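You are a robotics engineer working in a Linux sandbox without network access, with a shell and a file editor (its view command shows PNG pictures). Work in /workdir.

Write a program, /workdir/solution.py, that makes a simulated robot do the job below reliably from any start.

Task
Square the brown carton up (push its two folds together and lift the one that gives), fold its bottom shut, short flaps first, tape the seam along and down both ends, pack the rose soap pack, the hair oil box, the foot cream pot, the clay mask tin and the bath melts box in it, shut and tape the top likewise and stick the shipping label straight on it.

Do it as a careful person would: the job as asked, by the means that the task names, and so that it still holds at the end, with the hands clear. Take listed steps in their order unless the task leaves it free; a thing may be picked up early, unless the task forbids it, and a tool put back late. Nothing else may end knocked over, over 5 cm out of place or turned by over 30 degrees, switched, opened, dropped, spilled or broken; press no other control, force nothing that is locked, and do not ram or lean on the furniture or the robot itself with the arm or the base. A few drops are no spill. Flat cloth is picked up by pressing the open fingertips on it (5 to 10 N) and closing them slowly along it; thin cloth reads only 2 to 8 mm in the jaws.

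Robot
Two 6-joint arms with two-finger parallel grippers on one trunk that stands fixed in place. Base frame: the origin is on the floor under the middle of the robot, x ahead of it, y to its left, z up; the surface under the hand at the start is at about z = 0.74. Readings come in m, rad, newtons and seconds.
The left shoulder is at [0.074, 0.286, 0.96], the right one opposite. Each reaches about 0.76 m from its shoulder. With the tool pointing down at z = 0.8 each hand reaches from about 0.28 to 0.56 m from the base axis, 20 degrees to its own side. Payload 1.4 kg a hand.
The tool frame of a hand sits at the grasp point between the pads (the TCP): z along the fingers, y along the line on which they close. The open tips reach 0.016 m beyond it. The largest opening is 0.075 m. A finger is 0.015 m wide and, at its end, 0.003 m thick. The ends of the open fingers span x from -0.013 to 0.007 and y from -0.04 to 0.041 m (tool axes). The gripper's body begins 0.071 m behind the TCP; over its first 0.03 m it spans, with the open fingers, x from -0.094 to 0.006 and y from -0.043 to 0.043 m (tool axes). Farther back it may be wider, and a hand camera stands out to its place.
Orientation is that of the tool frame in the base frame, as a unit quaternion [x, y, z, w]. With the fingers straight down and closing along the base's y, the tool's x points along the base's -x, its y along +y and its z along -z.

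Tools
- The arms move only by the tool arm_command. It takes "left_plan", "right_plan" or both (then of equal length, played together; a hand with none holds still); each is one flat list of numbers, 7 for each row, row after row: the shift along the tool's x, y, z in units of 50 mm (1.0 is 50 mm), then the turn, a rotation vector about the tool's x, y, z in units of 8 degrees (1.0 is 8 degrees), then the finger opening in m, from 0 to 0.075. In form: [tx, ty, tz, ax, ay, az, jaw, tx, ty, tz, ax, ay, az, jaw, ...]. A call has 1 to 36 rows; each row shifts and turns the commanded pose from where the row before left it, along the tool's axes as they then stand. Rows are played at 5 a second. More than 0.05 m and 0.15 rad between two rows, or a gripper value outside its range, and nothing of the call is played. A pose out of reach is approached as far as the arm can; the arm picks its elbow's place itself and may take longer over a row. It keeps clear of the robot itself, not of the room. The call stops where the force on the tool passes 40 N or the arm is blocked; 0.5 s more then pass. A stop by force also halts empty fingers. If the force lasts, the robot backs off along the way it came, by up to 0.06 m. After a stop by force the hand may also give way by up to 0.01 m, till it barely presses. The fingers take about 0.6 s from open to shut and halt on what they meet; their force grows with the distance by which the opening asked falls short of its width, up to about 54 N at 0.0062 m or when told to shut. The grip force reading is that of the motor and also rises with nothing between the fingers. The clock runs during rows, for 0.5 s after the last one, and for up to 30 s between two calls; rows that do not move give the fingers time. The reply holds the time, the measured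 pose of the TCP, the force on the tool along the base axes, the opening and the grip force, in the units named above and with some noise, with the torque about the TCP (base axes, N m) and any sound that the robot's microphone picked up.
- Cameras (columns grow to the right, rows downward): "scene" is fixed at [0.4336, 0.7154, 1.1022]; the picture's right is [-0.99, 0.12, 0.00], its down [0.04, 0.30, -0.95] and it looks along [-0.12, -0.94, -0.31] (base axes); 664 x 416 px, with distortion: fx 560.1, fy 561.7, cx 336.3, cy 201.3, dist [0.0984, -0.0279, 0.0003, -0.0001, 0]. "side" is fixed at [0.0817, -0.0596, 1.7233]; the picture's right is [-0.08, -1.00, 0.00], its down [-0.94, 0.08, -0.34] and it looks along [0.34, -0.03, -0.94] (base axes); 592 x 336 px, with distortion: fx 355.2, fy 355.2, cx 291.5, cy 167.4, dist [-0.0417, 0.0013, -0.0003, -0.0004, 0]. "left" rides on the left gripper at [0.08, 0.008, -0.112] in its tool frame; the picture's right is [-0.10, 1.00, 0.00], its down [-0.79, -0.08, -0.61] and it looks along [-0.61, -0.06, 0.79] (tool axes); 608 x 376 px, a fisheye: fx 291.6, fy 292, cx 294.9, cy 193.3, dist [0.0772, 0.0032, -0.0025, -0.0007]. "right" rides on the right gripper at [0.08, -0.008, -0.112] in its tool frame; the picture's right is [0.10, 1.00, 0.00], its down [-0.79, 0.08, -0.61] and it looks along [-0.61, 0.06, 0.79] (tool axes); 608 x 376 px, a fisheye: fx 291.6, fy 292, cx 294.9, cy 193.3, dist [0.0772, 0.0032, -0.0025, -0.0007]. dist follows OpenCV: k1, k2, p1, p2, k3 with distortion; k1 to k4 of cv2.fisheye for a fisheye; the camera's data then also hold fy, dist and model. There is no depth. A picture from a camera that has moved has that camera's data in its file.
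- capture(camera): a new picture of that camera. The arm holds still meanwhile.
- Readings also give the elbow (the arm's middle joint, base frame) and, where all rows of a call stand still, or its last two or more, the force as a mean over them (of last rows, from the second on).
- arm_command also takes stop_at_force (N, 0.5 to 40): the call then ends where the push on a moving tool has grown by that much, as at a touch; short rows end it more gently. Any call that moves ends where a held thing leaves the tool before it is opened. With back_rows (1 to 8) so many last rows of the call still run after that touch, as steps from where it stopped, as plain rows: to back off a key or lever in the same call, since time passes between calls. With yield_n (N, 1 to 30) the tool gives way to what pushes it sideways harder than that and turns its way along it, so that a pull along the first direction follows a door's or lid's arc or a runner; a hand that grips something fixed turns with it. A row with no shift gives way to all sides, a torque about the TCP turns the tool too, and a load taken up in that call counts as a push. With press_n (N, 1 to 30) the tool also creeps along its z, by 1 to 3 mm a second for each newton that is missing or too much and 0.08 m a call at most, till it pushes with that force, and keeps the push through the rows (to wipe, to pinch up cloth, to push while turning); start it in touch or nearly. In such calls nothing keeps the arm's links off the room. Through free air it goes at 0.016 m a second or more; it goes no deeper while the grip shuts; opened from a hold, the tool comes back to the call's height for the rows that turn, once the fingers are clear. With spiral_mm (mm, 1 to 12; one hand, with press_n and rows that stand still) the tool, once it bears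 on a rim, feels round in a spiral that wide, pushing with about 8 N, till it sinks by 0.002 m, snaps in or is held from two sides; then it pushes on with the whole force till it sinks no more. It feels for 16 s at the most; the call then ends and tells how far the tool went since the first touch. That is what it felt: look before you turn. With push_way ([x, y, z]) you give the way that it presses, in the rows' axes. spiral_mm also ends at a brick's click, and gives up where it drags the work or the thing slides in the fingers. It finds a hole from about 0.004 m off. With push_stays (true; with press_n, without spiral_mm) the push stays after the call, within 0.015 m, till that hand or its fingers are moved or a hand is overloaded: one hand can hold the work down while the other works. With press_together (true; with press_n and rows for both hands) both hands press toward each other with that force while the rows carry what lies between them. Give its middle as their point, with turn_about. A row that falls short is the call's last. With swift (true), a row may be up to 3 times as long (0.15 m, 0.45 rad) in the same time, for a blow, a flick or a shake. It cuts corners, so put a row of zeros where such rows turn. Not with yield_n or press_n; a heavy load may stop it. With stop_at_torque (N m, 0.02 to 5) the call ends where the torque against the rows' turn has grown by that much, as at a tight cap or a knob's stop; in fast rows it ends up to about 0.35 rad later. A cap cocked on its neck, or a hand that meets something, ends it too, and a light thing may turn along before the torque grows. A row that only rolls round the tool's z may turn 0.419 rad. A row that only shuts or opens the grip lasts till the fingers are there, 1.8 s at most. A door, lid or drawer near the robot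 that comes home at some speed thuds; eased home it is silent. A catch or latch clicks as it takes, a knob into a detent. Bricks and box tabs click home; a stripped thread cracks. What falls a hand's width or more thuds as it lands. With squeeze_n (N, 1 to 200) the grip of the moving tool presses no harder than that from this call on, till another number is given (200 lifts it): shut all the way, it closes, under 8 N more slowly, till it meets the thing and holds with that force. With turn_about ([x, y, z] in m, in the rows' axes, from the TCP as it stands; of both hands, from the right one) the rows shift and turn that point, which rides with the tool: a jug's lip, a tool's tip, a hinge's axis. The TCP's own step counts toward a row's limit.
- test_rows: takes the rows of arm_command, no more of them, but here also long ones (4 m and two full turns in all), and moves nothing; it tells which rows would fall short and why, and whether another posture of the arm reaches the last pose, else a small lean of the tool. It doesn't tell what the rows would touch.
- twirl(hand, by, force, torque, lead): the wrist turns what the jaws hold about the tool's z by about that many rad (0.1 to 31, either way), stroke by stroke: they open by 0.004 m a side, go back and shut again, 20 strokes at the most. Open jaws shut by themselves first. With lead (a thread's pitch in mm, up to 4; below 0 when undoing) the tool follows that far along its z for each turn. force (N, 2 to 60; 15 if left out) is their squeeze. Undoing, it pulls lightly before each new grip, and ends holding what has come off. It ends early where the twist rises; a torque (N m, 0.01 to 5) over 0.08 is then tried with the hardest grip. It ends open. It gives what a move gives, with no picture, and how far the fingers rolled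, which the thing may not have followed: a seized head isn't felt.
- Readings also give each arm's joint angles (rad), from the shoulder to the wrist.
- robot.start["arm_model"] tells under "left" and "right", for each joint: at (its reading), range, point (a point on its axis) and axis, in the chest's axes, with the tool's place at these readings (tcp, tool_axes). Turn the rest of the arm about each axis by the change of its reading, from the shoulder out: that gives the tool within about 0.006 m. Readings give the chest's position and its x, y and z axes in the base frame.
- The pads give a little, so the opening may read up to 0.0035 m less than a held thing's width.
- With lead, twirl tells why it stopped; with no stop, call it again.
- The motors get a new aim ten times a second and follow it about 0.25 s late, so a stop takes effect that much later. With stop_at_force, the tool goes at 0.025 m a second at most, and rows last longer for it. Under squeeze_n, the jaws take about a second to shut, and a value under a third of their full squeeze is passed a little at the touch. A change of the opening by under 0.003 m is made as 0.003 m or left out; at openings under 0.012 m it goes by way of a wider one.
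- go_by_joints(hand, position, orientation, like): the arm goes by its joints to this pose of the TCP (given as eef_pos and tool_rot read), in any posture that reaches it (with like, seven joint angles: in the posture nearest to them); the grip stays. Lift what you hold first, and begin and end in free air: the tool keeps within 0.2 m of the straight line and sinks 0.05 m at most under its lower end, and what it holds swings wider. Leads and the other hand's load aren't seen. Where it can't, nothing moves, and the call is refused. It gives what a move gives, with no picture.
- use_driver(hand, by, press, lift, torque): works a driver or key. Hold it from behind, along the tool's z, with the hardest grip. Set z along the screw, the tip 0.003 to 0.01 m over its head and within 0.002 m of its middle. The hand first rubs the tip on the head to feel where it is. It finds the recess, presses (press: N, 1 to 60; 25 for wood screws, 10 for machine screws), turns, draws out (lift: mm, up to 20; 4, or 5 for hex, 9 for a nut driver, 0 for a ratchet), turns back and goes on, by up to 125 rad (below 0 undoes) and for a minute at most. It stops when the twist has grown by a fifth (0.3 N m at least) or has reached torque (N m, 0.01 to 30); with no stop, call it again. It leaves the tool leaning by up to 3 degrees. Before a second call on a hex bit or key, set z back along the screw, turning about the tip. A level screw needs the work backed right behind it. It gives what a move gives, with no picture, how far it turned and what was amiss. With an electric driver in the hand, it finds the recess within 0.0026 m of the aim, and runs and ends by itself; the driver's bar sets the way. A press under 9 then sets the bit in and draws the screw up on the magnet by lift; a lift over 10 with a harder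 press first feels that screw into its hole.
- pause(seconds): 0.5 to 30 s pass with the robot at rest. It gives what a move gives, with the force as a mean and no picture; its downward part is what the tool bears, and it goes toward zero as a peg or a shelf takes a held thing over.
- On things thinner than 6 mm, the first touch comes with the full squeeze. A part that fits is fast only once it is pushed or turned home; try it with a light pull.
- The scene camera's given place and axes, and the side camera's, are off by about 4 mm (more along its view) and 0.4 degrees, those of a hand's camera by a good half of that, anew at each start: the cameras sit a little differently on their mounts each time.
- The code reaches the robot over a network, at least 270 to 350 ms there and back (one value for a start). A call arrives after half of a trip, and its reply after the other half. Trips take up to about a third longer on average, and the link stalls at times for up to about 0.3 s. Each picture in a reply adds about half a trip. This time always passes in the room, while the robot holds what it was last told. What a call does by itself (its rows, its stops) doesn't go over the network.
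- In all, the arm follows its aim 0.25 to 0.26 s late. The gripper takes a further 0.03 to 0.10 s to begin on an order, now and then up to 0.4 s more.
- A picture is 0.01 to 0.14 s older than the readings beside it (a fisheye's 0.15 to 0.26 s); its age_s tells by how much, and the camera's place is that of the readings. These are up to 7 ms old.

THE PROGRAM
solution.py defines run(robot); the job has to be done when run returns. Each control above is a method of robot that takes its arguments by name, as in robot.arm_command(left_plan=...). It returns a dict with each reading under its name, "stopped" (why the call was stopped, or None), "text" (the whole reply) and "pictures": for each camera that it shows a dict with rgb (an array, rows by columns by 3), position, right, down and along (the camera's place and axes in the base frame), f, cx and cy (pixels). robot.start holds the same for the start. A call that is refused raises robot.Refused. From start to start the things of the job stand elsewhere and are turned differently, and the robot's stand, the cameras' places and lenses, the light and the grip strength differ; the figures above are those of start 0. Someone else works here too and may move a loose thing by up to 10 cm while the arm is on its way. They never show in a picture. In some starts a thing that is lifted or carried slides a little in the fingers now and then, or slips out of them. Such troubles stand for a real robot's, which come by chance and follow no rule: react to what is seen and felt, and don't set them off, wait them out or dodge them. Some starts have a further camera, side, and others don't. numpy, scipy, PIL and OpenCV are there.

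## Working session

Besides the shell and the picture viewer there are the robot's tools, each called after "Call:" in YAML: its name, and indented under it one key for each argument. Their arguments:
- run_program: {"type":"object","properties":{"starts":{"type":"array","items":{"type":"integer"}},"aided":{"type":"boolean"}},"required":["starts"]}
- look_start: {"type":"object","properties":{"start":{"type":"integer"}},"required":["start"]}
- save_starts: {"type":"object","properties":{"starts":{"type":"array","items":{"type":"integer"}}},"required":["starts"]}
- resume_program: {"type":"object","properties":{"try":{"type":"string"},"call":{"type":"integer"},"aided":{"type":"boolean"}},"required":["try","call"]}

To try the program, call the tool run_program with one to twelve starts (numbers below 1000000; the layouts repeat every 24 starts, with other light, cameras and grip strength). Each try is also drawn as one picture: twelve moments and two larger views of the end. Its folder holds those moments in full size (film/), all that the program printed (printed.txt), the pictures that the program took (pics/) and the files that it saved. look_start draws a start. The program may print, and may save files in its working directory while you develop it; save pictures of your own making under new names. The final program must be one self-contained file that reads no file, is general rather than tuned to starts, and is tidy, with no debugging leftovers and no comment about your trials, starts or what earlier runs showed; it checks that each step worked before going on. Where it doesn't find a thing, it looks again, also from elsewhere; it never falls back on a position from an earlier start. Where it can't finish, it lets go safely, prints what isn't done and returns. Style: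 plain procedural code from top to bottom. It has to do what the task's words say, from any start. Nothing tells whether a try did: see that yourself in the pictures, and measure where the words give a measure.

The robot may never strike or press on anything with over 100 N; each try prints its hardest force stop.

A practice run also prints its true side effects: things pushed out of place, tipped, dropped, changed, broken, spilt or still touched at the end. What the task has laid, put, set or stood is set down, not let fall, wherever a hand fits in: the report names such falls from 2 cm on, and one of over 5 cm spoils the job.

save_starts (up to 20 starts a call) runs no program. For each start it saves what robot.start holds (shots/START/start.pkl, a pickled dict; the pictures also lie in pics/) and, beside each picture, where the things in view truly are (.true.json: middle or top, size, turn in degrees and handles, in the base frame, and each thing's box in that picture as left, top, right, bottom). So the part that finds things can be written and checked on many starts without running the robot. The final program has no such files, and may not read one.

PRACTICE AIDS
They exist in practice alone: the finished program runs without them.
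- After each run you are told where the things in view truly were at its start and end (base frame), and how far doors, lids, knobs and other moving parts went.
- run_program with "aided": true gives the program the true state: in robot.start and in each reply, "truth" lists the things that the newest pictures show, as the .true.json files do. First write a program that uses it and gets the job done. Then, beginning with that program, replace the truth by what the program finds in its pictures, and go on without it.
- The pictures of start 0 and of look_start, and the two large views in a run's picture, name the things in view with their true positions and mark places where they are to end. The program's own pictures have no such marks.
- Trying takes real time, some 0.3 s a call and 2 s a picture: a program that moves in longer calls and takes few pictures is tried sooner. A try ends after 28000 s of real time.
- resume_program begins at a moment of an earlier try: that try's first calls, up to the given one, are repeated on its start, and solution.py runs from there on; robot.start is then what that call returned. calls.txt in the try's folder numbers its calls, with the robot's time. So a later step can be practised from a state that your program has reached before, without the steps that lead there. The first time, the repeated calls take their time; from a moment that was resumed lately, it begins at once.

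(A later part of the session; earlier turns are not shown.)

```bash
cd /workdir; cat src/p9f_pack.py src/p9e_turn.py src/p9b_stand.py
```

```text
# ---------------------------------------------------------------------- packing

SLOTS = {"rose soap pack": (0.053, 0.031), "hair oil box": (-0.046, 0.038),
         "foot cream pot": (-0.065, -0.03), "clay mask tin": (-0.004, -0.028),
         "bath melts box": (0.061, -0.033)}
FLOOR = TABLE + 0.009


def spreader(k, angle, reach=0.055):
    """Shut fingers on the inner face of a short flap."""
    hand, R = ("left", from_left(24)) if k == LEFT else ("right", from_near(8))
    middle, inward = hinge(k)
    normal = cos(angle) * inward - sin(angle) * Z
    point = middle + reach * (sin(angle) * inward + cos(angle) * Z) + 0.003 * normal
    return reaching(hand, point, R, (0.007 * (k == LEFT), 0), -4 * (angle < 0) * normal)


def spread_short_flaps():
    """Bend the short flaps outward, to make room for a hand in the carton."""
    approach(lambda: {"left": spreader(LEFT, 8, 0.12), "right": spreader(RIGHT, 8, 0.12)}, 0.0)
    move(spreader(LEFT, 15), spreader(RIGHT, 15))
    settle(*HANDS)
    move(*[[spreader(k, angle) for angle in range(0, -65, -16)] for k in (LEFT, RIGHT)], step=0.012)
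    #D show("spread"); tru()
    wait(5)
    move(*[[spreader(k, -45), spreader(k, -15, 0.07), spreader(k, -10, 0.13)] for k in (LEFT, RIGHT)])
    see_flaps(HANDS, left=(-62, -14), right=(-62, -14))


def hold_of(name, spin, lean, short=0.0):
    """The hand on a good, in the good's frame: turned about it, leaning, and short of its middle."""
    height = GOODS[name][0][2]
    low = max(0.3 * height, 0.008 + 0.008 * abs(sin(lean)))
    tip = np.array([(0.62 * height - low) * np.tan(np.radians(lean)) - short, 0, low])
    return flat(0, 0, spin) @ tip_at(tip, pointing(sin(lean) * X - cos(lean) * Z, -X))


def spins_of(name):
    (length, _, _), is_round, _ = GOODS[name]
    return range(0, 360, 20 if is_round else 90 if length < 0.06 else 180)


def span_of(name, hold):
    """How wide a good is between the jaws."""
    (length, across, _), is_round, _ = GOODS[name]
    return length if is_round else np.abs(hold[:2, 1]) @ [length, across]


def good_balls(name, hold):
    (length, across, height), is_round, _ = GOODS[name]
    x, y = (length - height) / 2, (across - height) / 2
    middles = ring(0, 0, height / 2, x, y, 6) if is_round else grid([-x, 0, x], [-y, y], [height / 2])
    return put(inverse(hold), np.c_[middles, np.full(6, height / 2)])


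def hover(T, rise=0.06):
    return shifted(T, rise * Z - 0.3 * rise * T[..., :3, 2])


def taking_ease(hand, name, places, holds, opening=None):
    """How comfortably a hand takes a good from each place (x, y, yaw) with each hold."""
    poses = flat(*np.transpose(places), TABLE)[:, None] @ np.array(holds)
    poses = np.stack([poses, hover(poses)], -3)
    q, room = joints_for(hand, poses)
    score = 0.2 * room.min(-1)
    some = score > -0.01
    if some.any():
        opening = min(OPEN, GOODS[name][0][1] + 0.02) if opening is None else opening
        gaps = clearance(hand, q[some], opening, (name, "table", "arm")).min(-1)
        cameras = apply(poses[some][:, 0], [0.085, 0, -0.119])[:, 2] - 0.022 - TABLE
        score[some] = np.min([score[some], gaps, cameras], 0)
    return score


def in_slot(name, lean, rise=0.0):
    """The right hand with a good in the carton, leaning toward the nearer end and the nearer side."""
    s, t = SLOTS[name]
    T = flat(*at(s, t, 0)[:2], S["places"]["carton"][2], FLOOR + 0.005 + rise)
    return T @ frame(R=turn(X, 12 * np.sign(t)) @ turn(Z, 180 * (s < 0))) @ hold_of(name, 0, lean)


def slot_leans(name):
    """The least and the greatest lean with which the right hand fits in."""
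    leans = np.arange(-12, 41, 4)
    poses = [[in_slot(name, lean, rise) for rise in (0.008, 0.04, 0.08, 0.12)] for lean in leans]
    score = ease("right", poses, GOODS[name][0][1] + 0.004, ("arm", "table", *GOODS)).min(1)
    return leans[score > min(0.004, score.max() - 0.002)][[0, -1]]


def holds_for(name, leans, spins=None):
    return [hold_of(name, spin, lean) for lean in leans for spin in spins or spins_of(name)]


def any_holds(name):
    """All holds on a good, the better ones first."""
    holds = holds_for(name, (15, 0, 30, 40, 47))
    if GOODS[name][1]:
        return holds
    return [hold_of(name, spin + skew, lean, short) for short in (0, 0.21 * GOODS[name][0][0])
            for skew in (0, 12, -12) for lean in (15, 0, 30, 40, 47) for spin in spins_of(name)]


def best_ease(hand, name, holds):
    return taking_ease(hand, name, [S["places"][name]], holds).max()


def free_spots(name, hands, leans, margin):
    """Free places for a good, and how comfortably some hand could take it from there."""
    spots = grid(np.arange(S["edge"] + 0.06, 0.6, 0.025), np.arange(-0.3, 0.23, 0.025))
    balls = np.c_[spots, np.full((len(spots), 2), [TABLE + 0.03, np.hypot(*GOODS[name][0][:2]) / 2])]
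    spots = spots[(block_gap(balls[:, None], all_but(name)) > 0.012)
                  & (block_gap(balls[:, None], S["things"]["carton"]) > margin)]
    places = np.array([(*spot, yaw) for spot in spots for yaw in range(0, 360, 30)]).reshape(-1, 3)
    holds = holds_for(name, leans, [0])
    rating = np.max([taking_ease(hand, name, places, holds).max(1) for hand in hands], 0)
    rating = rating.reshape(len(spots), *((12, 1) if GOODS[name][1] else (2, 6)))
    return places, np.broadcast_to(rating.max(1, keepdims=True), rating.shape).ravel()


def plan_shift(name, places, rating, holds, opening=None):
    """How comfortably a good can be brought to one of some rated places, and how: hand, hold, place."""
    rating = np.minimum(rating, 0.02) - 0.005 * np.hypot(*(places - S["places"][name])[:, :2].T)
    best = (-1.0, None)
    for hand in HANDS:
        taking = taking_ease(hand, name, [S["places"][name]], holds, opening)[0].clip(max=0.018)
        taking -= 0.004 * np.arange(len(holds)) / len(holds)
        for k in np.argsort(-taking)[:10]:
            some = rating > best[0] + 0.001
            if taking[k] > best[0] + 0.001 and some.any():
                score = taking_ease(hand, name, places[some], [holds[k]], opening)[:, 0]
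                score = np.minimum(score, rating[some])
                if min(score.max(), taking[k]) > best[0]:
                    best = min(score.max(), taking[k]), (hand, holds[k], places[some][score.argmax()])
    return best


def plan_drag(name):
    """As plan_shift, for a fingertip that draws a good over the table to where it can be gripped."""
    here, top = S["places"][name], GOODS[name][0][2]
    ways = np.vstack([ring(0, 0, 0, far, far, 16) for far in (0.035, 0.06, 0.09)])
    passing = flat(*(here + np.linspace(0.4, 1, 4)[:, None, None] * ways).T, TABLE)
    places = here + ways[block_gap(put(passing, good_balls(name, np.eye(4))), all_but(name)).min(1) > 0.004]
    if not len(places):
        return -1.0, None
    rating = np.max([taking_ease(hand, name, places, any_holds(name)).max(1) for hand in HANDS], 0)
    holds = [flat(0, 0, spin) @ tip_at((top + 0.005) * Z, pointing(sin(lean) * X - cos(lean) * Z, -X) @ turn(Z, roll))
             for roll in (0, 60, -60) for lean in (25, 45, 58) for spin in range(0, 360, 20)]
    return plan_shift(name, places, rating, holds, 0.0)


def plan_bringing(name, spots):
    """A shift of a good to one of some spots or, if that is too tight, a drag: ease, step and how."""
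    score, how = plan_shift(name, *spots, any_holds(name))
    if score < 0.003:
        dragged, way = plan_drag(name)
        if dragged > score + 0.002:
            return dragged, drag_good, way
    return score, shift_good, how


def plan_gathering(name):
    """The step that a good needs now, if it would be hard to reach beside the open carton."""
    things, place = dict(S["things"]), S["places"]["carton"]
    S["lower"] = (90, 90, 90, 90)
    future = standing(*work_place(0.42, 0.08), 90, 0, -40, 0, -40)
    S["things"] = {key: things[key] for key in things if key not in GOODS} | {"carton": future}
    spots = None
    if max(best_ease(hand, name, any_holds(name)) for hand in HANDS) < 0.008:
        S["things"] = things | {"carton": future + flat_carton(*place[:3])}
        spots = free_spots(name, HANDS, (15, 35), 0.045)
    S["things"], S["lower"] = things, (0, 0, 0, 0)
    return plan_bringing(name, spots) if spots else (0.0, None, None)


def packing_holds(name):
    least, most = slot_leans(name)
    return holds_for(name, (*np.linspace(least, most, 3)[[1, 0, 2]], most + 6, least - 6))


def plan_packing(name):
    """How comfortably a good can be taken for packing, and the step that it needs first."""
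    best = best_ease("right", name, packing_holds(name)), None, None
    if best[0] < 0.008:
        other = plan_bringing(name, free_spots(name, ["right"], slot_leans(name), 0.03))
        if other[0] > best[0] + 0.002:
            return other
    return best


def take_good(hand, name, holds):
    """Pick a good up with the best of some holds, and tell which."""
    chosen = []

    def hovers():
        score = np.minimum(taking_ease(hand, name, [S["places"][name]], holds)[0], 0.012)
        chosen[:] = [holds[np.argmax(score - 0.004 * np.arange(len(holds)) / len(holds))]]
        return {hand: hover(flat(*S["places"][name], TABLE) @ chosen[0], 0.07)}

    for _ in range(3):
        approach(hovers, OPEN, name)
        hovers()
        hold = chosen[0]
        T = flat(*S["places"][name], TABLE) @ hold
        S["jaw"][hand] = min(OPEN, span_of(name, hold) + 0.024)
        go(hand, hover(T, 0.04))
        go(hand, T, step=0.015)
        grip(hand, 0.0, 25)
        #D show("took " + name)
        if min(abs(width(hand) + 0.001 - size) for size in GOODS[name][0][:2]) < 0.006:
            del S["things"][name]
            carry(hand, good_balls(name, hold), 0.8)
            move(**{hand: hover(T, 0.07)})
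            return hold
        grip(hand, OPEN)
        move(**{hand: hover(T, 0.07)})
    raise Failed("the %s cannot be gripped" % name)


def set_down(hand, T, wider):
    """Lower what is held till it stands, near a pose, and open the fingers by some more."""
    go(hand, shifted(T, 0.012 * Z), step=0.015)
    for _ in range(2):
        if pose(hand)[2, 3] > T[2, 3] + 0.003:
            feel(hand, (T[2, 3] - 0.008 - pose(hand)[2, 3]) * Z, 8)
    #D show("set"); log("   off", 1000 * (pose(hand) - T)[:3, 3])
    carry(hand)
    grip(hand, min(OPEN, width(hand) + wider))


def shift_good(name, hand, hold, place):
    park(OTHER[hand])
    take_good(hand, name, [hold])
    T = flat(*place, TABLE) @ hold
    place = place + [0, 0, 0 if GOODS[name][1] else wrap(heading(hold @ frame(R=turn(Z, 90))), 90)]
    travel(hand, hover(T, 0.06), exact=False)
    set_down(hand, T, 0.02)
    remember(name, place)
    move(**{hand: hover(T, 0.07)})


def drag_good(name, hand, hold, place):
    way = place - S["places"][name]
    park(OTHER[hand])
    approach(lambda: {hand: hover(flat(*S["places"][name], TABLE) @ hold)}, 0.0, name)
    T = flat(*S["places"][name], TABLE) @ hold
    go(hand, shifted(T, 0.006 * Z))
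    tip = apply(T, 0.016 * Z)
    move(**{hand: [loaded(hand, T, -8 * Z, tip),
                   loaded(hand, shifted(T, way), 3 * unit(way) - 8 * Z, tip + way)]}, step=0.008)
    #D show("dragged")
    move(**{hand: [shifted(T, way + 0.01 * Z), hover(shifted(T, way))]})
    remember(name, S["places"][name] + way)
    see_thing(name, hand)


def gather_goods():
    """Bring the goods that the standing carton would cut off to better places."""
    for name in sorted(GOODS, key=lambda name: -S["places"][name][0]):
        for _ in range(3):
            score, step, how = plan_gathering(name)
            #D step and log("gather", name, "%.3f" % score, step.__name__, how and (how[0], how[2]))
            if not how or score < 0:
                break
            step(name, *how)


def pack_good(name):
    for _ in range(4):
        score, step, how = plan_packing(name)
        #D log("pack", name, slot_leans(name), "%.3f" % score, how and (step.__name__, how[0], how[2]))
        if score < -0.006:
            raise Failed("the %s is out of reach" % name)
        if not how:
            break
        step(name, *how)
    park("left")
    hold = take_good("right", name, packing_holds(name))
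    lean = -np.degrees(np.arcsin(hold[2, 0]))
    lean = np.clip(lean, *slot_leans(name))
    travel("right", in_slot(name, lean, 0.19), exact=False)
    see_carton("right")
    go("right", in_slot(name, lean, 0.18))
    go("right", in_slot(name, lean, 0.055))
    T = in_slot(name, lean)
    set_down("right", T, 0.008)
    move(right=[shifted(T, -0.035 * T[:3, 2]), shifted(T, 0.07 * Z), shifted(T, 0.18 * Z)])
    #D tru("right"); log("     good", good_truth(name))


# ------------------------------------------------------- turning the carton over

def on_end_wall(hand, angle, gap=0.0, rise=0.0, push=0):
    """Fingertips on an end wall of the carton that has tipped away by an angle."""
    u = axes()[0]
    depth = (HALF_HEIGHT + FLAP) * cos(angle) + (HALF_WIDTH + BOARD + 0.02) * sin(angle)
    point = at(-SIDE[hand] * (HALF_LENGTH + BOARD + gap), angle / 90 * 0.04 - 0.02, depth + rise)
    if hand == "left":
        return touch(hand, point, turn(u, 38 - angle) @ from_left(55), (-0.008, 0), push * u)
    return reaching(hand, point, leaning(36, 25), push=-push * u)


def tip_over():
    """Hold the carton between its end walls and lay it on its far wall."""
    def both(*steps, **options):
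        return move(*[[on_end_wall(hand, *step) for step in steps] for hand in HANDS], **options)

    approach(lambda: {hand: on_end_wall(hand, 0, 0.035, 0.04) for hand in HANDS}, 0.0)
    S["jaw"]["left"] = 0.05
    both((0, 0.025), (0, 0.008))
    settle(*HANDS)
    both((0, 0, 0, 3), (0, 0, 0, 11), step=0.005)
    #D show("clamped"); tru()
    both(*[(angle, 0, 0.022, 11) for angle in range(0, 46, 15)], step=0.012)
    #D show("45"); tru()
    both(*[(angle, 0, 0.022, 11) for angle in range(60, 91, 15)], step=0.012)
    #D show("90"); tru()
    both((90, 0, -0.003, 11), (90, 0, -0.003, 2), step=0.005)
    #D show("down"); tru()
    both((90, 0.03), (90, 0.045, 0.07))
    S["lower"] = (90, 90, 90, 90)
    expect(lying, *at(0, 0.02, 0)[:2], S["places"]["carton"][2], 90)
    see_carton(*HANDS)


# ------------------------------------------------------- standing the carton up

def flap_grip(hinge, yaw, rise, slant=35, s=-0.04, reach=0.053, back=0.0):
    """The left hand, from the left, on a long flap that rises by some degrees from pointing at the robot."""
    u, v, _ = turn(Z, yaw).T
    along = sin(rise) * Z - cos(rise) * v
    z = cos(slant) * u - sin(slant) * along
    return frame(hinge + s * u + reach * along - back * z, pointing(z, -along))


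def work_place(best_x, elbow_room=0.0):
    """A free place for the standing carton, near to where both hands reach it best."""
    places = grid(np.arange(0.33, 0.5, 0.01), np.arange(-0.3, -0.08, 0.01), [-66, -62, -58, -54, -50])
    floor = grid(np.linspace(-0.11, 0.11, 9), np.linspace(-0.08, 0.08, 7), [TABLE + 0.02], [0])
    balls = put(flat(*places.T), floor)
    crowding = np.maximum(0.025 - block_gap(balls, all_but("carton")), 0)
    overhang = np.maximum(S["edge"] - balls[..., 0].min(1) - 0.02, 0)
    cramped = np.maximum(-0.04 - apply(inverse(flat(*places.T)), arm_base("left"))[:, 1], 0)
    cost = (((places - [best_x, -0.17, -58]) / [0.04, 0.08, 8]) ** 2).sum(1)
    cost += (crowding / 0.008) ** 2 + (overhang / 0.008) ** 2 + (cramped / 0.02) ** 2
    goods = [b for name in GOODS for b in S["things"].get(name, [])]
    cost += (np.maximum(elbow_room - block_gap(balls, goods), 0) / 0.025) ** 2
    return places[np.argmin(cost)]


def stand_up(x, y, yaw):
    """Take the lying carton by its upper flap, let it hang from that and set it down."""
    how = {}

    def grip_at(slant, drop=0.0, back=0.0):
        shear = S["places"]["carton"][3]
        hinge = at(0.15 * cos(shear), -HALF_HEIGHT, 0.005 + 0.15 * sin(shear) - drop)
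        return flap_grip(hinge, S["places"]["carton"][2], 25, slant, back=back)

    def hovers():
        how["slant"] = choose("left", lambda slant: [grip_at(slant, 0.022, 0.1), grip_at(slant)],
                              [(35,), (42,), (28,)], 0.05, ("carton", "arm"))[0][0]
        return {"left": grip_at(how["slant"], 0.022, 0.1)}

    park("right")
    approach(hovers, 0.05)
    slant = how["slant"]
    go("left", grip_at(slant, 0.022))
    S["jaw"]["left"] = 0.012
    move(left=grip_at(slant), step=0.006)
    grip("left", 0.0)
    #D show("pinch"); tru()
    first, shear = S["places"]["carton"][2:]
    start = at(0.15 * cos(shear), -HALF_HEIGHT, 0.005 + 0.15 * sin(shear))
    end = apply(flat(x, y, yaw, TABLE), [0.075 * cos(shear), HALF_WIDTH + BOARD / 2, hinge_height()])

    def lift(part):
        high = (1 - part) * at(0.15 * cos(shear), 0, hinge_height() + 0.074) + part * (end + 0.074 * Z)
        return [flap_grip(start + (high - start) * k + 0.02 * sin(180 * k) * Z,
                          first + (yaw - first) * part * k, 25 + 85 * k, slant)
                for k in np.linspace(0.125, 1, 8)]

    part = next((part for part in (0, 0.35, 0.7)
                 if joints_for("left", np.array(lift(part)))[1].min() > 0.08), 1)
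    move(left=lift(part), step=0.02)
    #D log("part", part); show("hanging"); tru()
    move(left=flap_grip(end + 0.06 * Z, yaw, 110, slant), step=0.02)
    move(left=[flap_grip(end + 0.03 * Z, yaw, 103, slant), flap_grip(end + 0.01 * Z, yaw, 95, slant),
               flap_grip(end, yaw, 90, slant)], step=0.012)
    #D show("down"); tru()
    expect(standing, x, y, yaw, shear, 0, 0, 0, 0)
    see_carton("left")


def let_flap_go():
    grip("left", 0.03)
    slide("left", -0.08 * S["aim"]["left"][:3, 2])
```

```bash
cd /workdir; cat src/p9c_shut.py src/p9d_tape.py
```

```text
# ------------------------------------------------------------ shutting the flaps

NEAR, RIGHT, FAR, LEFT = range(4)


def hinge(k):
    """The middle of an upper flap's hinge, and the way in which it shuts."""
    u, v = axes()
    inward = (v, -u, -v, u)[k]
    out = (HALF_WIDTH, HALF_LENGTH)[k % 2] + BOARD / 2
    return at(0, 0, hinge_height() - 0.004 * (k % 2)) - out * inward, inward


def on_flap(hand, k, angle, reach, R, spot=(0, 0), push=0, aside=0 * X):
    """The fingers' end on the outer face of an upper flap that is folded by an angle."""
    middle, inward = hinge(k)
    normal = cos(angle) * inward - sin(angle) * Z
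    point = middle + aside + reach * (sin(angle) * inward + cos(angle) * Z) - 0.003 * normal
    return reaching(hand, point, R, spot, push * normal)


def from_left(lean):
    u = axes()[0]
    return pointing(sin(lean) * u - cos(lean) * Z, -u)


def from_near(lean):
    v = axes()[1]
    return pointing(sin(lean) * v - cos(lean) * Z, -v)


def right_flap_grip(rise=0.0, shift=0.0):
    return reaching("right", hinge(RIGHT)[0] + (0.042 + rise) * Z + shift * axes()[0], from_near(24))


def left_folder(angle, reach, push=0):
    lean, x = np.interp(angle, [30, 90], [45, 31]), np.interp(angle, [22, 67], [-0.008, 0.007])
    return on_flap("left", LEFT, angle, reach, from_left(lean), (x, 0), push)


def right_folder(angle, reach, push=0):
    return on_flap("right", RIGHT, angle, reach, from_near(10), (0, 0), push, 0.005 * axes()[1])


def wall_stop(gap, rise=0.0, push=0):
    """The left fingertips against the left wall."""
    point = at(-HALF_LENGTH - BOARD - gap, 0, hinge_height() - 0.016 + rise)
    return reaching("left", point, from_left(48), (-0.008, 0), push * axes()[0])


def long_flap_grip(k, angle, back=0.0):
    rise = 90 + (angle if k == NEAR else -angle)
    slant = 30 if S["lower"][0] else 15
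    return flap_grip(hinge(k)[0], S["places"]["carton"][2], rise, slant, -0.095, 0.047, back)


def across_short_flaps(rise=0.0, t=-0.008, s=-0.055, out=20):
    """The right fingers lying over both short flaps."""
    u = axes()[0]
    R = turn(u, out) @ pointing(-sin(35) * u - cos(35) * Z, -u)
    t -= 0.5 * rise * np.tan(np.radians(out))
    return touch("right", at(s, t, hinge_height() - 0.002 + rise), R, (-0.008, 0))


def presser(k, rise, push=0):
    """The shut right fingers over a long flap."""
    point = at(0.02, 0.032 if k == FAR else -0.032, hinge_height() + 0.003 + rise)
    return reaching("right", point, from_near(12), push=-push * Z)


def astride_seam(rise, down=0, along=0, s=-0.08):
    """The open left fingertips on both long flaps."""
    point = at(s, 0, hinge_height() + 0.002 + rise)
    return reaching("left", point, from_left(55), (0.007, 0), along * axes()[0] - down * Z)


def flap_angles():
    return S["places"]["carton"][4:]


def see_flaps(hands, **ranges):
    """Look at the carton after some flaps were folded to within ranges of angles."""
    values = S["places"]["carton"].copy()
    scan = [(4 + WALLS.index(name), range(low, high + 1, 8)) for name, (low, high) in ranges.items()]
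    for k, choices in scan:
        values[k] = np.median(choices)
    expect(standing, *values)
    see_carton(*hands, scan=scan)


def fold_short_flaps():
    u = axes()[0]
    S["jaw"]["left"] = 0.0
    travel("left", left_folder(-25, 0.11), 0.0, exact=False)
    move(left=left_folder(-18, 0.062))
    move(left=[left_folder(angle, 0.06) for angle in range(0, 91, 15)], step=0.015)
    #D show("left 90"); tru()
    move(left=[left_folder(90, 0.05), left_folder(105, 0.05, 3)], step=0.015)
    #D show("left 105"); tru()
    move(left=[left_folder(45, 0.07), left_folder(0, 0.085), wall_stop(0.03, 0.07)])
    grip("right", 0.03)
    move(right=right_flap_grip(0.07))
    see_flaps(HANDS, left=(35, 75))
    S["jaw"].update(left=0.05, right=0.0)
    move([wall_stop(0.02, 0.03), wall_stop(0.008)], [right_folder(-25, 0.11), right_folder(-22, 0.065)])
    settle(*HANDS)
    arc = ((-5, 0), (0, 1), (15, 4), (30, 5), (45, 5), (60, 5), (75, 5), (90, 4))
    move([wall_stop(0, 0, push * cos(angle)) for angle, push in arc],
         [right_folder(angle, 0.06, push) for angle, push in arc], step=0.015)
    #D show("right 90"); tru()
    S["jaw"]["left"] = 0.0
    move(left=[wall_stop(0.02), wall_stop(0.02, 0.06), left_folder(40, 0.075)])
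    crease_short_flaps()


def fold_spread_flaps():
    """Both hands fold the short flaps in, each pushing against the other."""
    def hovers():
        return {"left": left_folder(flap_angles()[LEFT] - 12, 0.125),
                "right": right_folder(flap_angles()[RIGHT] - 12, 0.125)}

    approach(hovers, 0.0)
    arcs = [np.linspace(flap_angles()[k] - 22, 75, 9) for k in (LEFT, RIGHT)]
    move(left_folder(arcs[0][0], 0.085), right_folder(arcs[1][0], 0.085))
    move([left_folder(angle, 0.06, 3) for angle in arcs[0][1:]],
         [right_folder(angle, 0.06, 3) for angle in arcs[1][1:]], step=0.015)
    #D show("75"); tru()
    crease_short_flaps()


def crease_short_flaps():
    """Bend both short flaps well past level, so that they stay low."""
    move([left_folder(angle, 0.05, 4) for angle in (90, 105, 122)],
         [right_folder(angle, 0.05, 4) for angle in (90, 105, 125)], step=0.015)
    #D show("deep"); tru()
    wait(10)
    move([left_folder(90, 0.05), left_folder(45, 0.07), left_folder(5, 0.12)],
         [right_folder(90, 0.05), right_folder(45, 0.08), right_folder(25, 0.13)])
    see_flaps(HANDS, left=(45, 85), right=(45, 85))


def press_down(k):
    """The right hand takes a half shut long flap over from the left one and shuts it."""
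    go("right", presser(k, 0.045))
    move(right=presser(k, 0.024, 4), step=0.01)
    #D show("taken"); tru()
    grip("left", 0.01)
    move(left=long_flap_grip(k, 62, 0.06))
    #D show("let go"); tru()
    move(right=presser(k, 0, 10), step=0.01)
    #D show("down"); tru()


def fold_long_flaps():
    travel("left", long_flap_grip(FAR, 0, 0.07), 0.04, exact=False)
    go("left", long_flap_grip(FAR, flap_angles()[FAR]))
    grip("left", 0.0)
    #D show("far pinch"); tru()
    move(left=long_flap_grip(FAR, -8))
    travel("right", across_short_flaps(0.09, s=-0.025), 0.0, exact=False)
    go("right", across_short_flaps(0.05))
    move(right=across_short_flaps(), step=0.015)
    settle("right")
    #D show("chord"); tru()
    move(left=long_flap_grip(FAR, 45))
    #D show("45"); tru()
    move(right=[across_short_flaps(0.03, -0.012), across_short_flaps(0.095, -0.012, -0.035, 35)])
    move(left=long_flap_grip(FAR, 62))
    #D show("62"); tru()
    move(right=presser(FAR, 0.08))
    press_down(FAR)
    see_flaps(("left",), far=(90, 90), left=(90, 90), right=(90, 90))
    S["jaw"]["left"] = 0.04
    move(left=long_flap_grip(NEAR, 0, 0.07))
    go("left", long_flap_grip(NEAR, flap_angles()[NEAR]))
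    grip("left", 0.0)
    #D show("near pinch"); tru()
    move(left=[long_flap_grip(NEAR, angle) for angle in (15, 30, 45, 62)])
    #D show("62"); tru()
    move(right=[presser(FAR, 0.075), presser(NEAR, 0.075)])
    press_down(NEAR)
    wait(5)
    move(right=presser(NEAR, 0.1))
    see_flaps(HANDS, near=(35, 67), far=(35, 67))


def hold_seam():
    travel("left", astride_seam(0.065, s=-0.1), 0.05, exact=False)
    go("left", astride_seam(0.055))
    move(left=astride_seam(0, 18), step=0.012)
    #D show("astride"); tru()
    see_flaps(HANDS, near=(90, 90), far=(90, 90))


def grip_right_flap():
    approach(lambda: {"right": right_flap_grip(0.07)}, 0.05)
    go("right", right_flap_grip())
    grip("right", 0.0)
    #D show("right pinch"); tru()


def square_by_flaps():
    """With the far flap in the left hand, bring the right wall to a right angle."""
    x, y, yaw, shear, *upper = S["places"]["carton"]
    skew = HALF_WIDTH * cos(shear)
    expect(standing, *at(skew, 0, 0)[:2], yaw, 90, *upper)
    move(right=right_flap_grip(0, 0.7 * skew), step=0.008)
    go("right", right_flap_grip())
    #D show("squared"); tru()
    let_flap_go()


# ----------------------------------------------------------------------- taping
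# The gun's frame lies in its roller: x points away from the handle and y to the roll's side.

GUN_GRIP = frame([-0.193, 0.0315, -0.008], pointing([sin(20), 0, -cos(20)], X))
ROLLER = 0.012


def gun_balls():
    return np.vstack([rod((-0.175, 0.0315, 0), (-0.28, 0.0315, 0), 0.018),
                      rod((0, 0, -0.018), (0, 0, 0.018), 0.012),
                      *[np.vstack([rod((-0.02, 0.015, z), (-0.06, 0.03, z), 0.02),
                                   np.c_[ring(-0.103, 0.06, z, 0.035, 0.035), np.full(10, 0.02)]])
                        for z in (-0.01, 0.01)]])


def roller_at(s, z, slope, push=(0, 0)):
    """The right hand with the roller in the seam's plane and the handle rising to the left."""
    u, v = axes()
    R = np.c_[cos(slope) * u - sin(slope) * Z, cos(slope) * Z + sin(slope) * u, -v]
    point = at(s, 0, hinge_height() + 0.002 + z)
    return loaded("right", frame(point, R) @ S["gun grip"], push[0] * u + push[1] * Z, point)


def roller_place():
    """Where the roller is: s, t and its height over the lid."""
    lid = flat(*S["places"]["carton"][:3], TABLE + hinge_height() + 0.002)
    return (inverse(lid) @ pose("right") @ inverse(S["gun grip"]))[:3, 3]


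def handle_grip(place, over, rise=0.0):
    """The right hand on the lying gun's handle, for work with its camera over the roll."""
    T = flat(*place, GUN_HEIGHT + rise) @ GUN_GRIP
    if over:
        return T
    return reaching("right", apply(T, 0.016 * Z), T[:3, :3] @ turn(Z, 180))


def swung(place, angle, pull=0.0):
    """The gun's place when it is turned about its roll and pulled toward the robot."""
    T = turned(flat(*place), apply(flat(*place), [-0.103, 0.06, 0]), Z, angle)
    return np.r_[T[:2, 3] - [pull, 0], place[2] + angle]


def grip_gun(over):
    for _ in range(3):
        approach(lambda: {"right": handle_grip(S["places"]["gun"], over, 0.09)}, 0.06, "gun")
        go("right", handle_grip(S["places"]["gun"], over))
        grip("right", 0.0)
        if 0.017 < width("right") < 0.026:
            return
        let_gun_go()
    raise Failed("the tape gun cannot be gripped")


def let_gun_go():
    carry("right")
    grip("right", 0.06)
    slide("right", -0.055 * S["aim"]["right"][:3, 2])


def shift_gun(goal):
    """Slide the gun over the table to another place."""
    grip_gun(False)
    go("right", flat(*goal, 0.001) @ inverse(flat(*S["places"]["gun"])) @ S["aim"]["right"], step=0.012)
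    remember("gun", goal)
    let_gun_go()


def ready_gun():
    """Turn the gun so that the wrist can take it the right way round."""
    def taking(*how):
        return [handle_grip(swung(S["places"]["gun"], *how), True, rise) for rise in (0, 0.12)]

    look_at("right", apply(flat(*S["places"]["gun"], TABLE), [-0.13, 0.04, 0]))
    see_thing("gun", "right")
    S.setdefault("gun's own place", S["places"]["gun"])
    options = sorted(grid(range(0, 61, 5), [0, 0.03, 0.06]), key=lambda how: how @ [1, 300])
    how, _ = choose("right", taking, options, 0.06, ("gun", "table", "arm"), 0.006)
    if any(how):
        shift_gun(swung(S["places"]["gun"], *np.add(how, [3, 0])))


def carry_gun(hold):
    S["gun grip"] = hold
    carry("right", put(inverse(hold), gun_balls()), 3.9, apply(inverse(hold), [-0.12, 0.05, 0]))


def see_gun_in_hand():
    """Find how the gun sits in the fingers. Tells whether it is still there."""
    def shape(*slip):
        middle = frame(GUN_GRIP[:3, 3])
        T = pose("right") @ inverse(GUN_GRIP) @ middle @ nudge(np.array(slip)) @ inverse(middle)
        return moved(T @ frame(-GUN_HEIGHT * Z), gun_blocks(0, 0, 0))

    S["held"]["right"] = None
    pics = snaps(*HANDS)
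    slip, share = max((fit(pics, shape, [0, 0, 0, 0, droop, 0], [0.008, 0.001, 0.005, 1.5, 6, 1.5],
                           all_but(), (12, 8, 5, 3, 2.5))[:2] for droop in (0, 8, -8)),
                      key=lambda each: each[1])
    carry_gun(inverse(shape(*slip)[2][0]) @ pose("right"))
    #D log("   in hand", slip, "%.2f" % share)
    return share > 0.25 and width("right") > 0.015


def take_gun():
    grip_gun(True)
    del S["things"]["gun"]
    carry_gun(GUN_GRIP)
    slide("right", 0.1 * Z)
    travel("right", roller_at(0.17, 0.02, 90))
    see_gun_in_hand()


def put_gun_down(place):
    T = flat(*place, GUN_HEIGHT) @ S["gun grip"]
    travel("right", shifted(T, 0.09 * Z))
    go("right", shifted(T, 0.012 * Z))
    move(right=T, step=0.004)
    carry("right", S["held"]["right"])
    move(right=shifted(T, -0.001 * Z), step=0.004)
    #D show("laid")
    remember("gun", place)
    let_gun_go()


def roll(way, drift):
    """Lead the roller through (s, z, slope, push to the right, push up), making up for its drift."""
    for s, z, slope, *push in way:
        for _ in range(3):
            T = flat(0, 0, S["places"]["carton"][2])
            done = move(right=shifted(roller_at(s, z, slope, push), apply(T, drift)), step=0.008)
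            miss = ([s, 0, z] - roller_place()) * [push[0] == 0, 1, push[1] == 0]
            drift[:] = np.clip(drift + 0.6 * done * miss.clip(-0.01, 0.01), -0.015, 0.015)
            #D log("   [%d] roll" % D["n"], int(s * 1000), int(z * 1000), "at", *np.round(1000 * roller_place()).astype(int), "drift", *np.round(1000 * drift).astype(int), "F", *np.round(force("right") @ T[:3, :3]).astype(int), "rips", rips())
            if any(push) or np.abs(miss).max() < 0.005:
                break


def rips():
    """How often the tape has been heard to come off the roll."""
    return "".join(S["heard"]).count("rip")


def lid_holder(s, along, across, twist, rise=0.0, push=None):
    """The shut left fingers on the far long flap, leaning away from the seam."""
    u, v = axes()
    z = along * u - across * v - Z
    return touch("left", at(s, 0.056, hinge_height() + 0.002 + rise),
                 turn(z, twist) @ pointing(z, -Z), (0.007, 0), push)


def choose_holder():
    """The gun's slope at the left end, and the way to hold the lid that leaves it most room."""
    options = grid([-0.05, -0.085], [0.8, 1.3], [0.6, 1.0, 1.4], [0, -40, -80])
    q, room = joints_for("left", np.array([lid_holder(*how) for how in options]))
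    left, found = arm_balls("left", q, 0.0), []
    for slope in (33, 24, 15):
        poses = np.array([roller_at(s, z, slope) for s, z in ((-0.09, 0.012), (-0.125, 0.012), (-0.125, -0.06))])
        right, spare = joints_for("right", poses)
        arm, laden = (arm_balls("right", right, with_load=load).reshape(-1, 4) for load in (False, True))
        score = np.min([0.2 * room, ball_gap(left, laden), ball_gap(left, arm) - 0.02], 0)
        score = np.minimum(score, min(0.2 * spare.min(), block_gap(arm, ROBOT_FRAME) + 0.015, 0.025))
        found.append((score.max(), slope, options[score.argmax()]))
    #D log("holder", found)
    return max(found, key=lambda each: each[0] + 0.0003 * each[1])[1:]


def lay_tape():
    end = HALF_LENGTH + BOARD
    side = end + ROLLER
    drift = np.zeros(3)
    go("right", [roller_at(side + 0.03, -0.02, 97), roller_at(side + 0.015, -0.075, 97)])
    roll([(side + 0.005, -0.075, 97, 0, 0)], drift)
    for z, push in ((-0.075, 4), (-0.07, 7), (-0.05, 7), (-0.03, 7), (-0.015, 7), (-0.004, 6)):
        move(left=astride_seam(0, 22, 0.6 * push))
        roll([(side, z, 97, -push, 0)], drift)
    move(left=astride_seam(0, 20, 1))
    roll([(side - 0.002, -0.002, 97, -1, 0), (side - 0.004, 0.008, 95, -1, 0), (end, 0.012, 91, 0, 0),
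          (end - 0.012, ROLLER, 87, 0, -3), (0.07, ROLLER, 82, 0, -7), (0.02, ROLLER, 78, 0, -7)], drift)
    #D show("half"); gun_truth()
    slope, how = choose_holder()
    move(left=[astride_seam(0.01), astride_seam(0.04, s=-0.095)])
    park("left")
    roll([(s, ROLLER, np.interp(s, [-0.09, 0.02], [slope, 78]), 0, -7)
          for s in np.linspace(0.005, -0.09, 8)], drift)
    S["busy"] = ["right"]
    see_carton()
    travel("left", lid_holder(*how, 0.03), 0.0)
    move(left=lid_holder(*how, 0, -22 * Z), step=0.01)
    #D show("held"); mark("held")
    roll([(-0.102, ROLLER, slope, 0, -4), (-side - 0.005, 0.014, slope, 0, 0),
          (-side - 0.005, -0.002, slope, 0, 0)], drift)
    for z, push in ((-0.004, 4), (-0.008, 7), (-0.025, 8), (-0.042, 8), (-0.06, 8)):
        move(left=lid_holder(*how, 0, -22 * Z - 0.6 * push * axes()[0]))
        roll([(-side, z, slope, push, 0)], drift)
    #D show("down"); gun_truth()
    move(right=[roller_at(-side - 0.02, -0.06, slope), roller_at(-side - 0.07, -0.05, slope)], step=0.01)
    move(left=lid_holder(*how, 0.04))
    S["busy"] = []
    park("left")
    see_carton()
```

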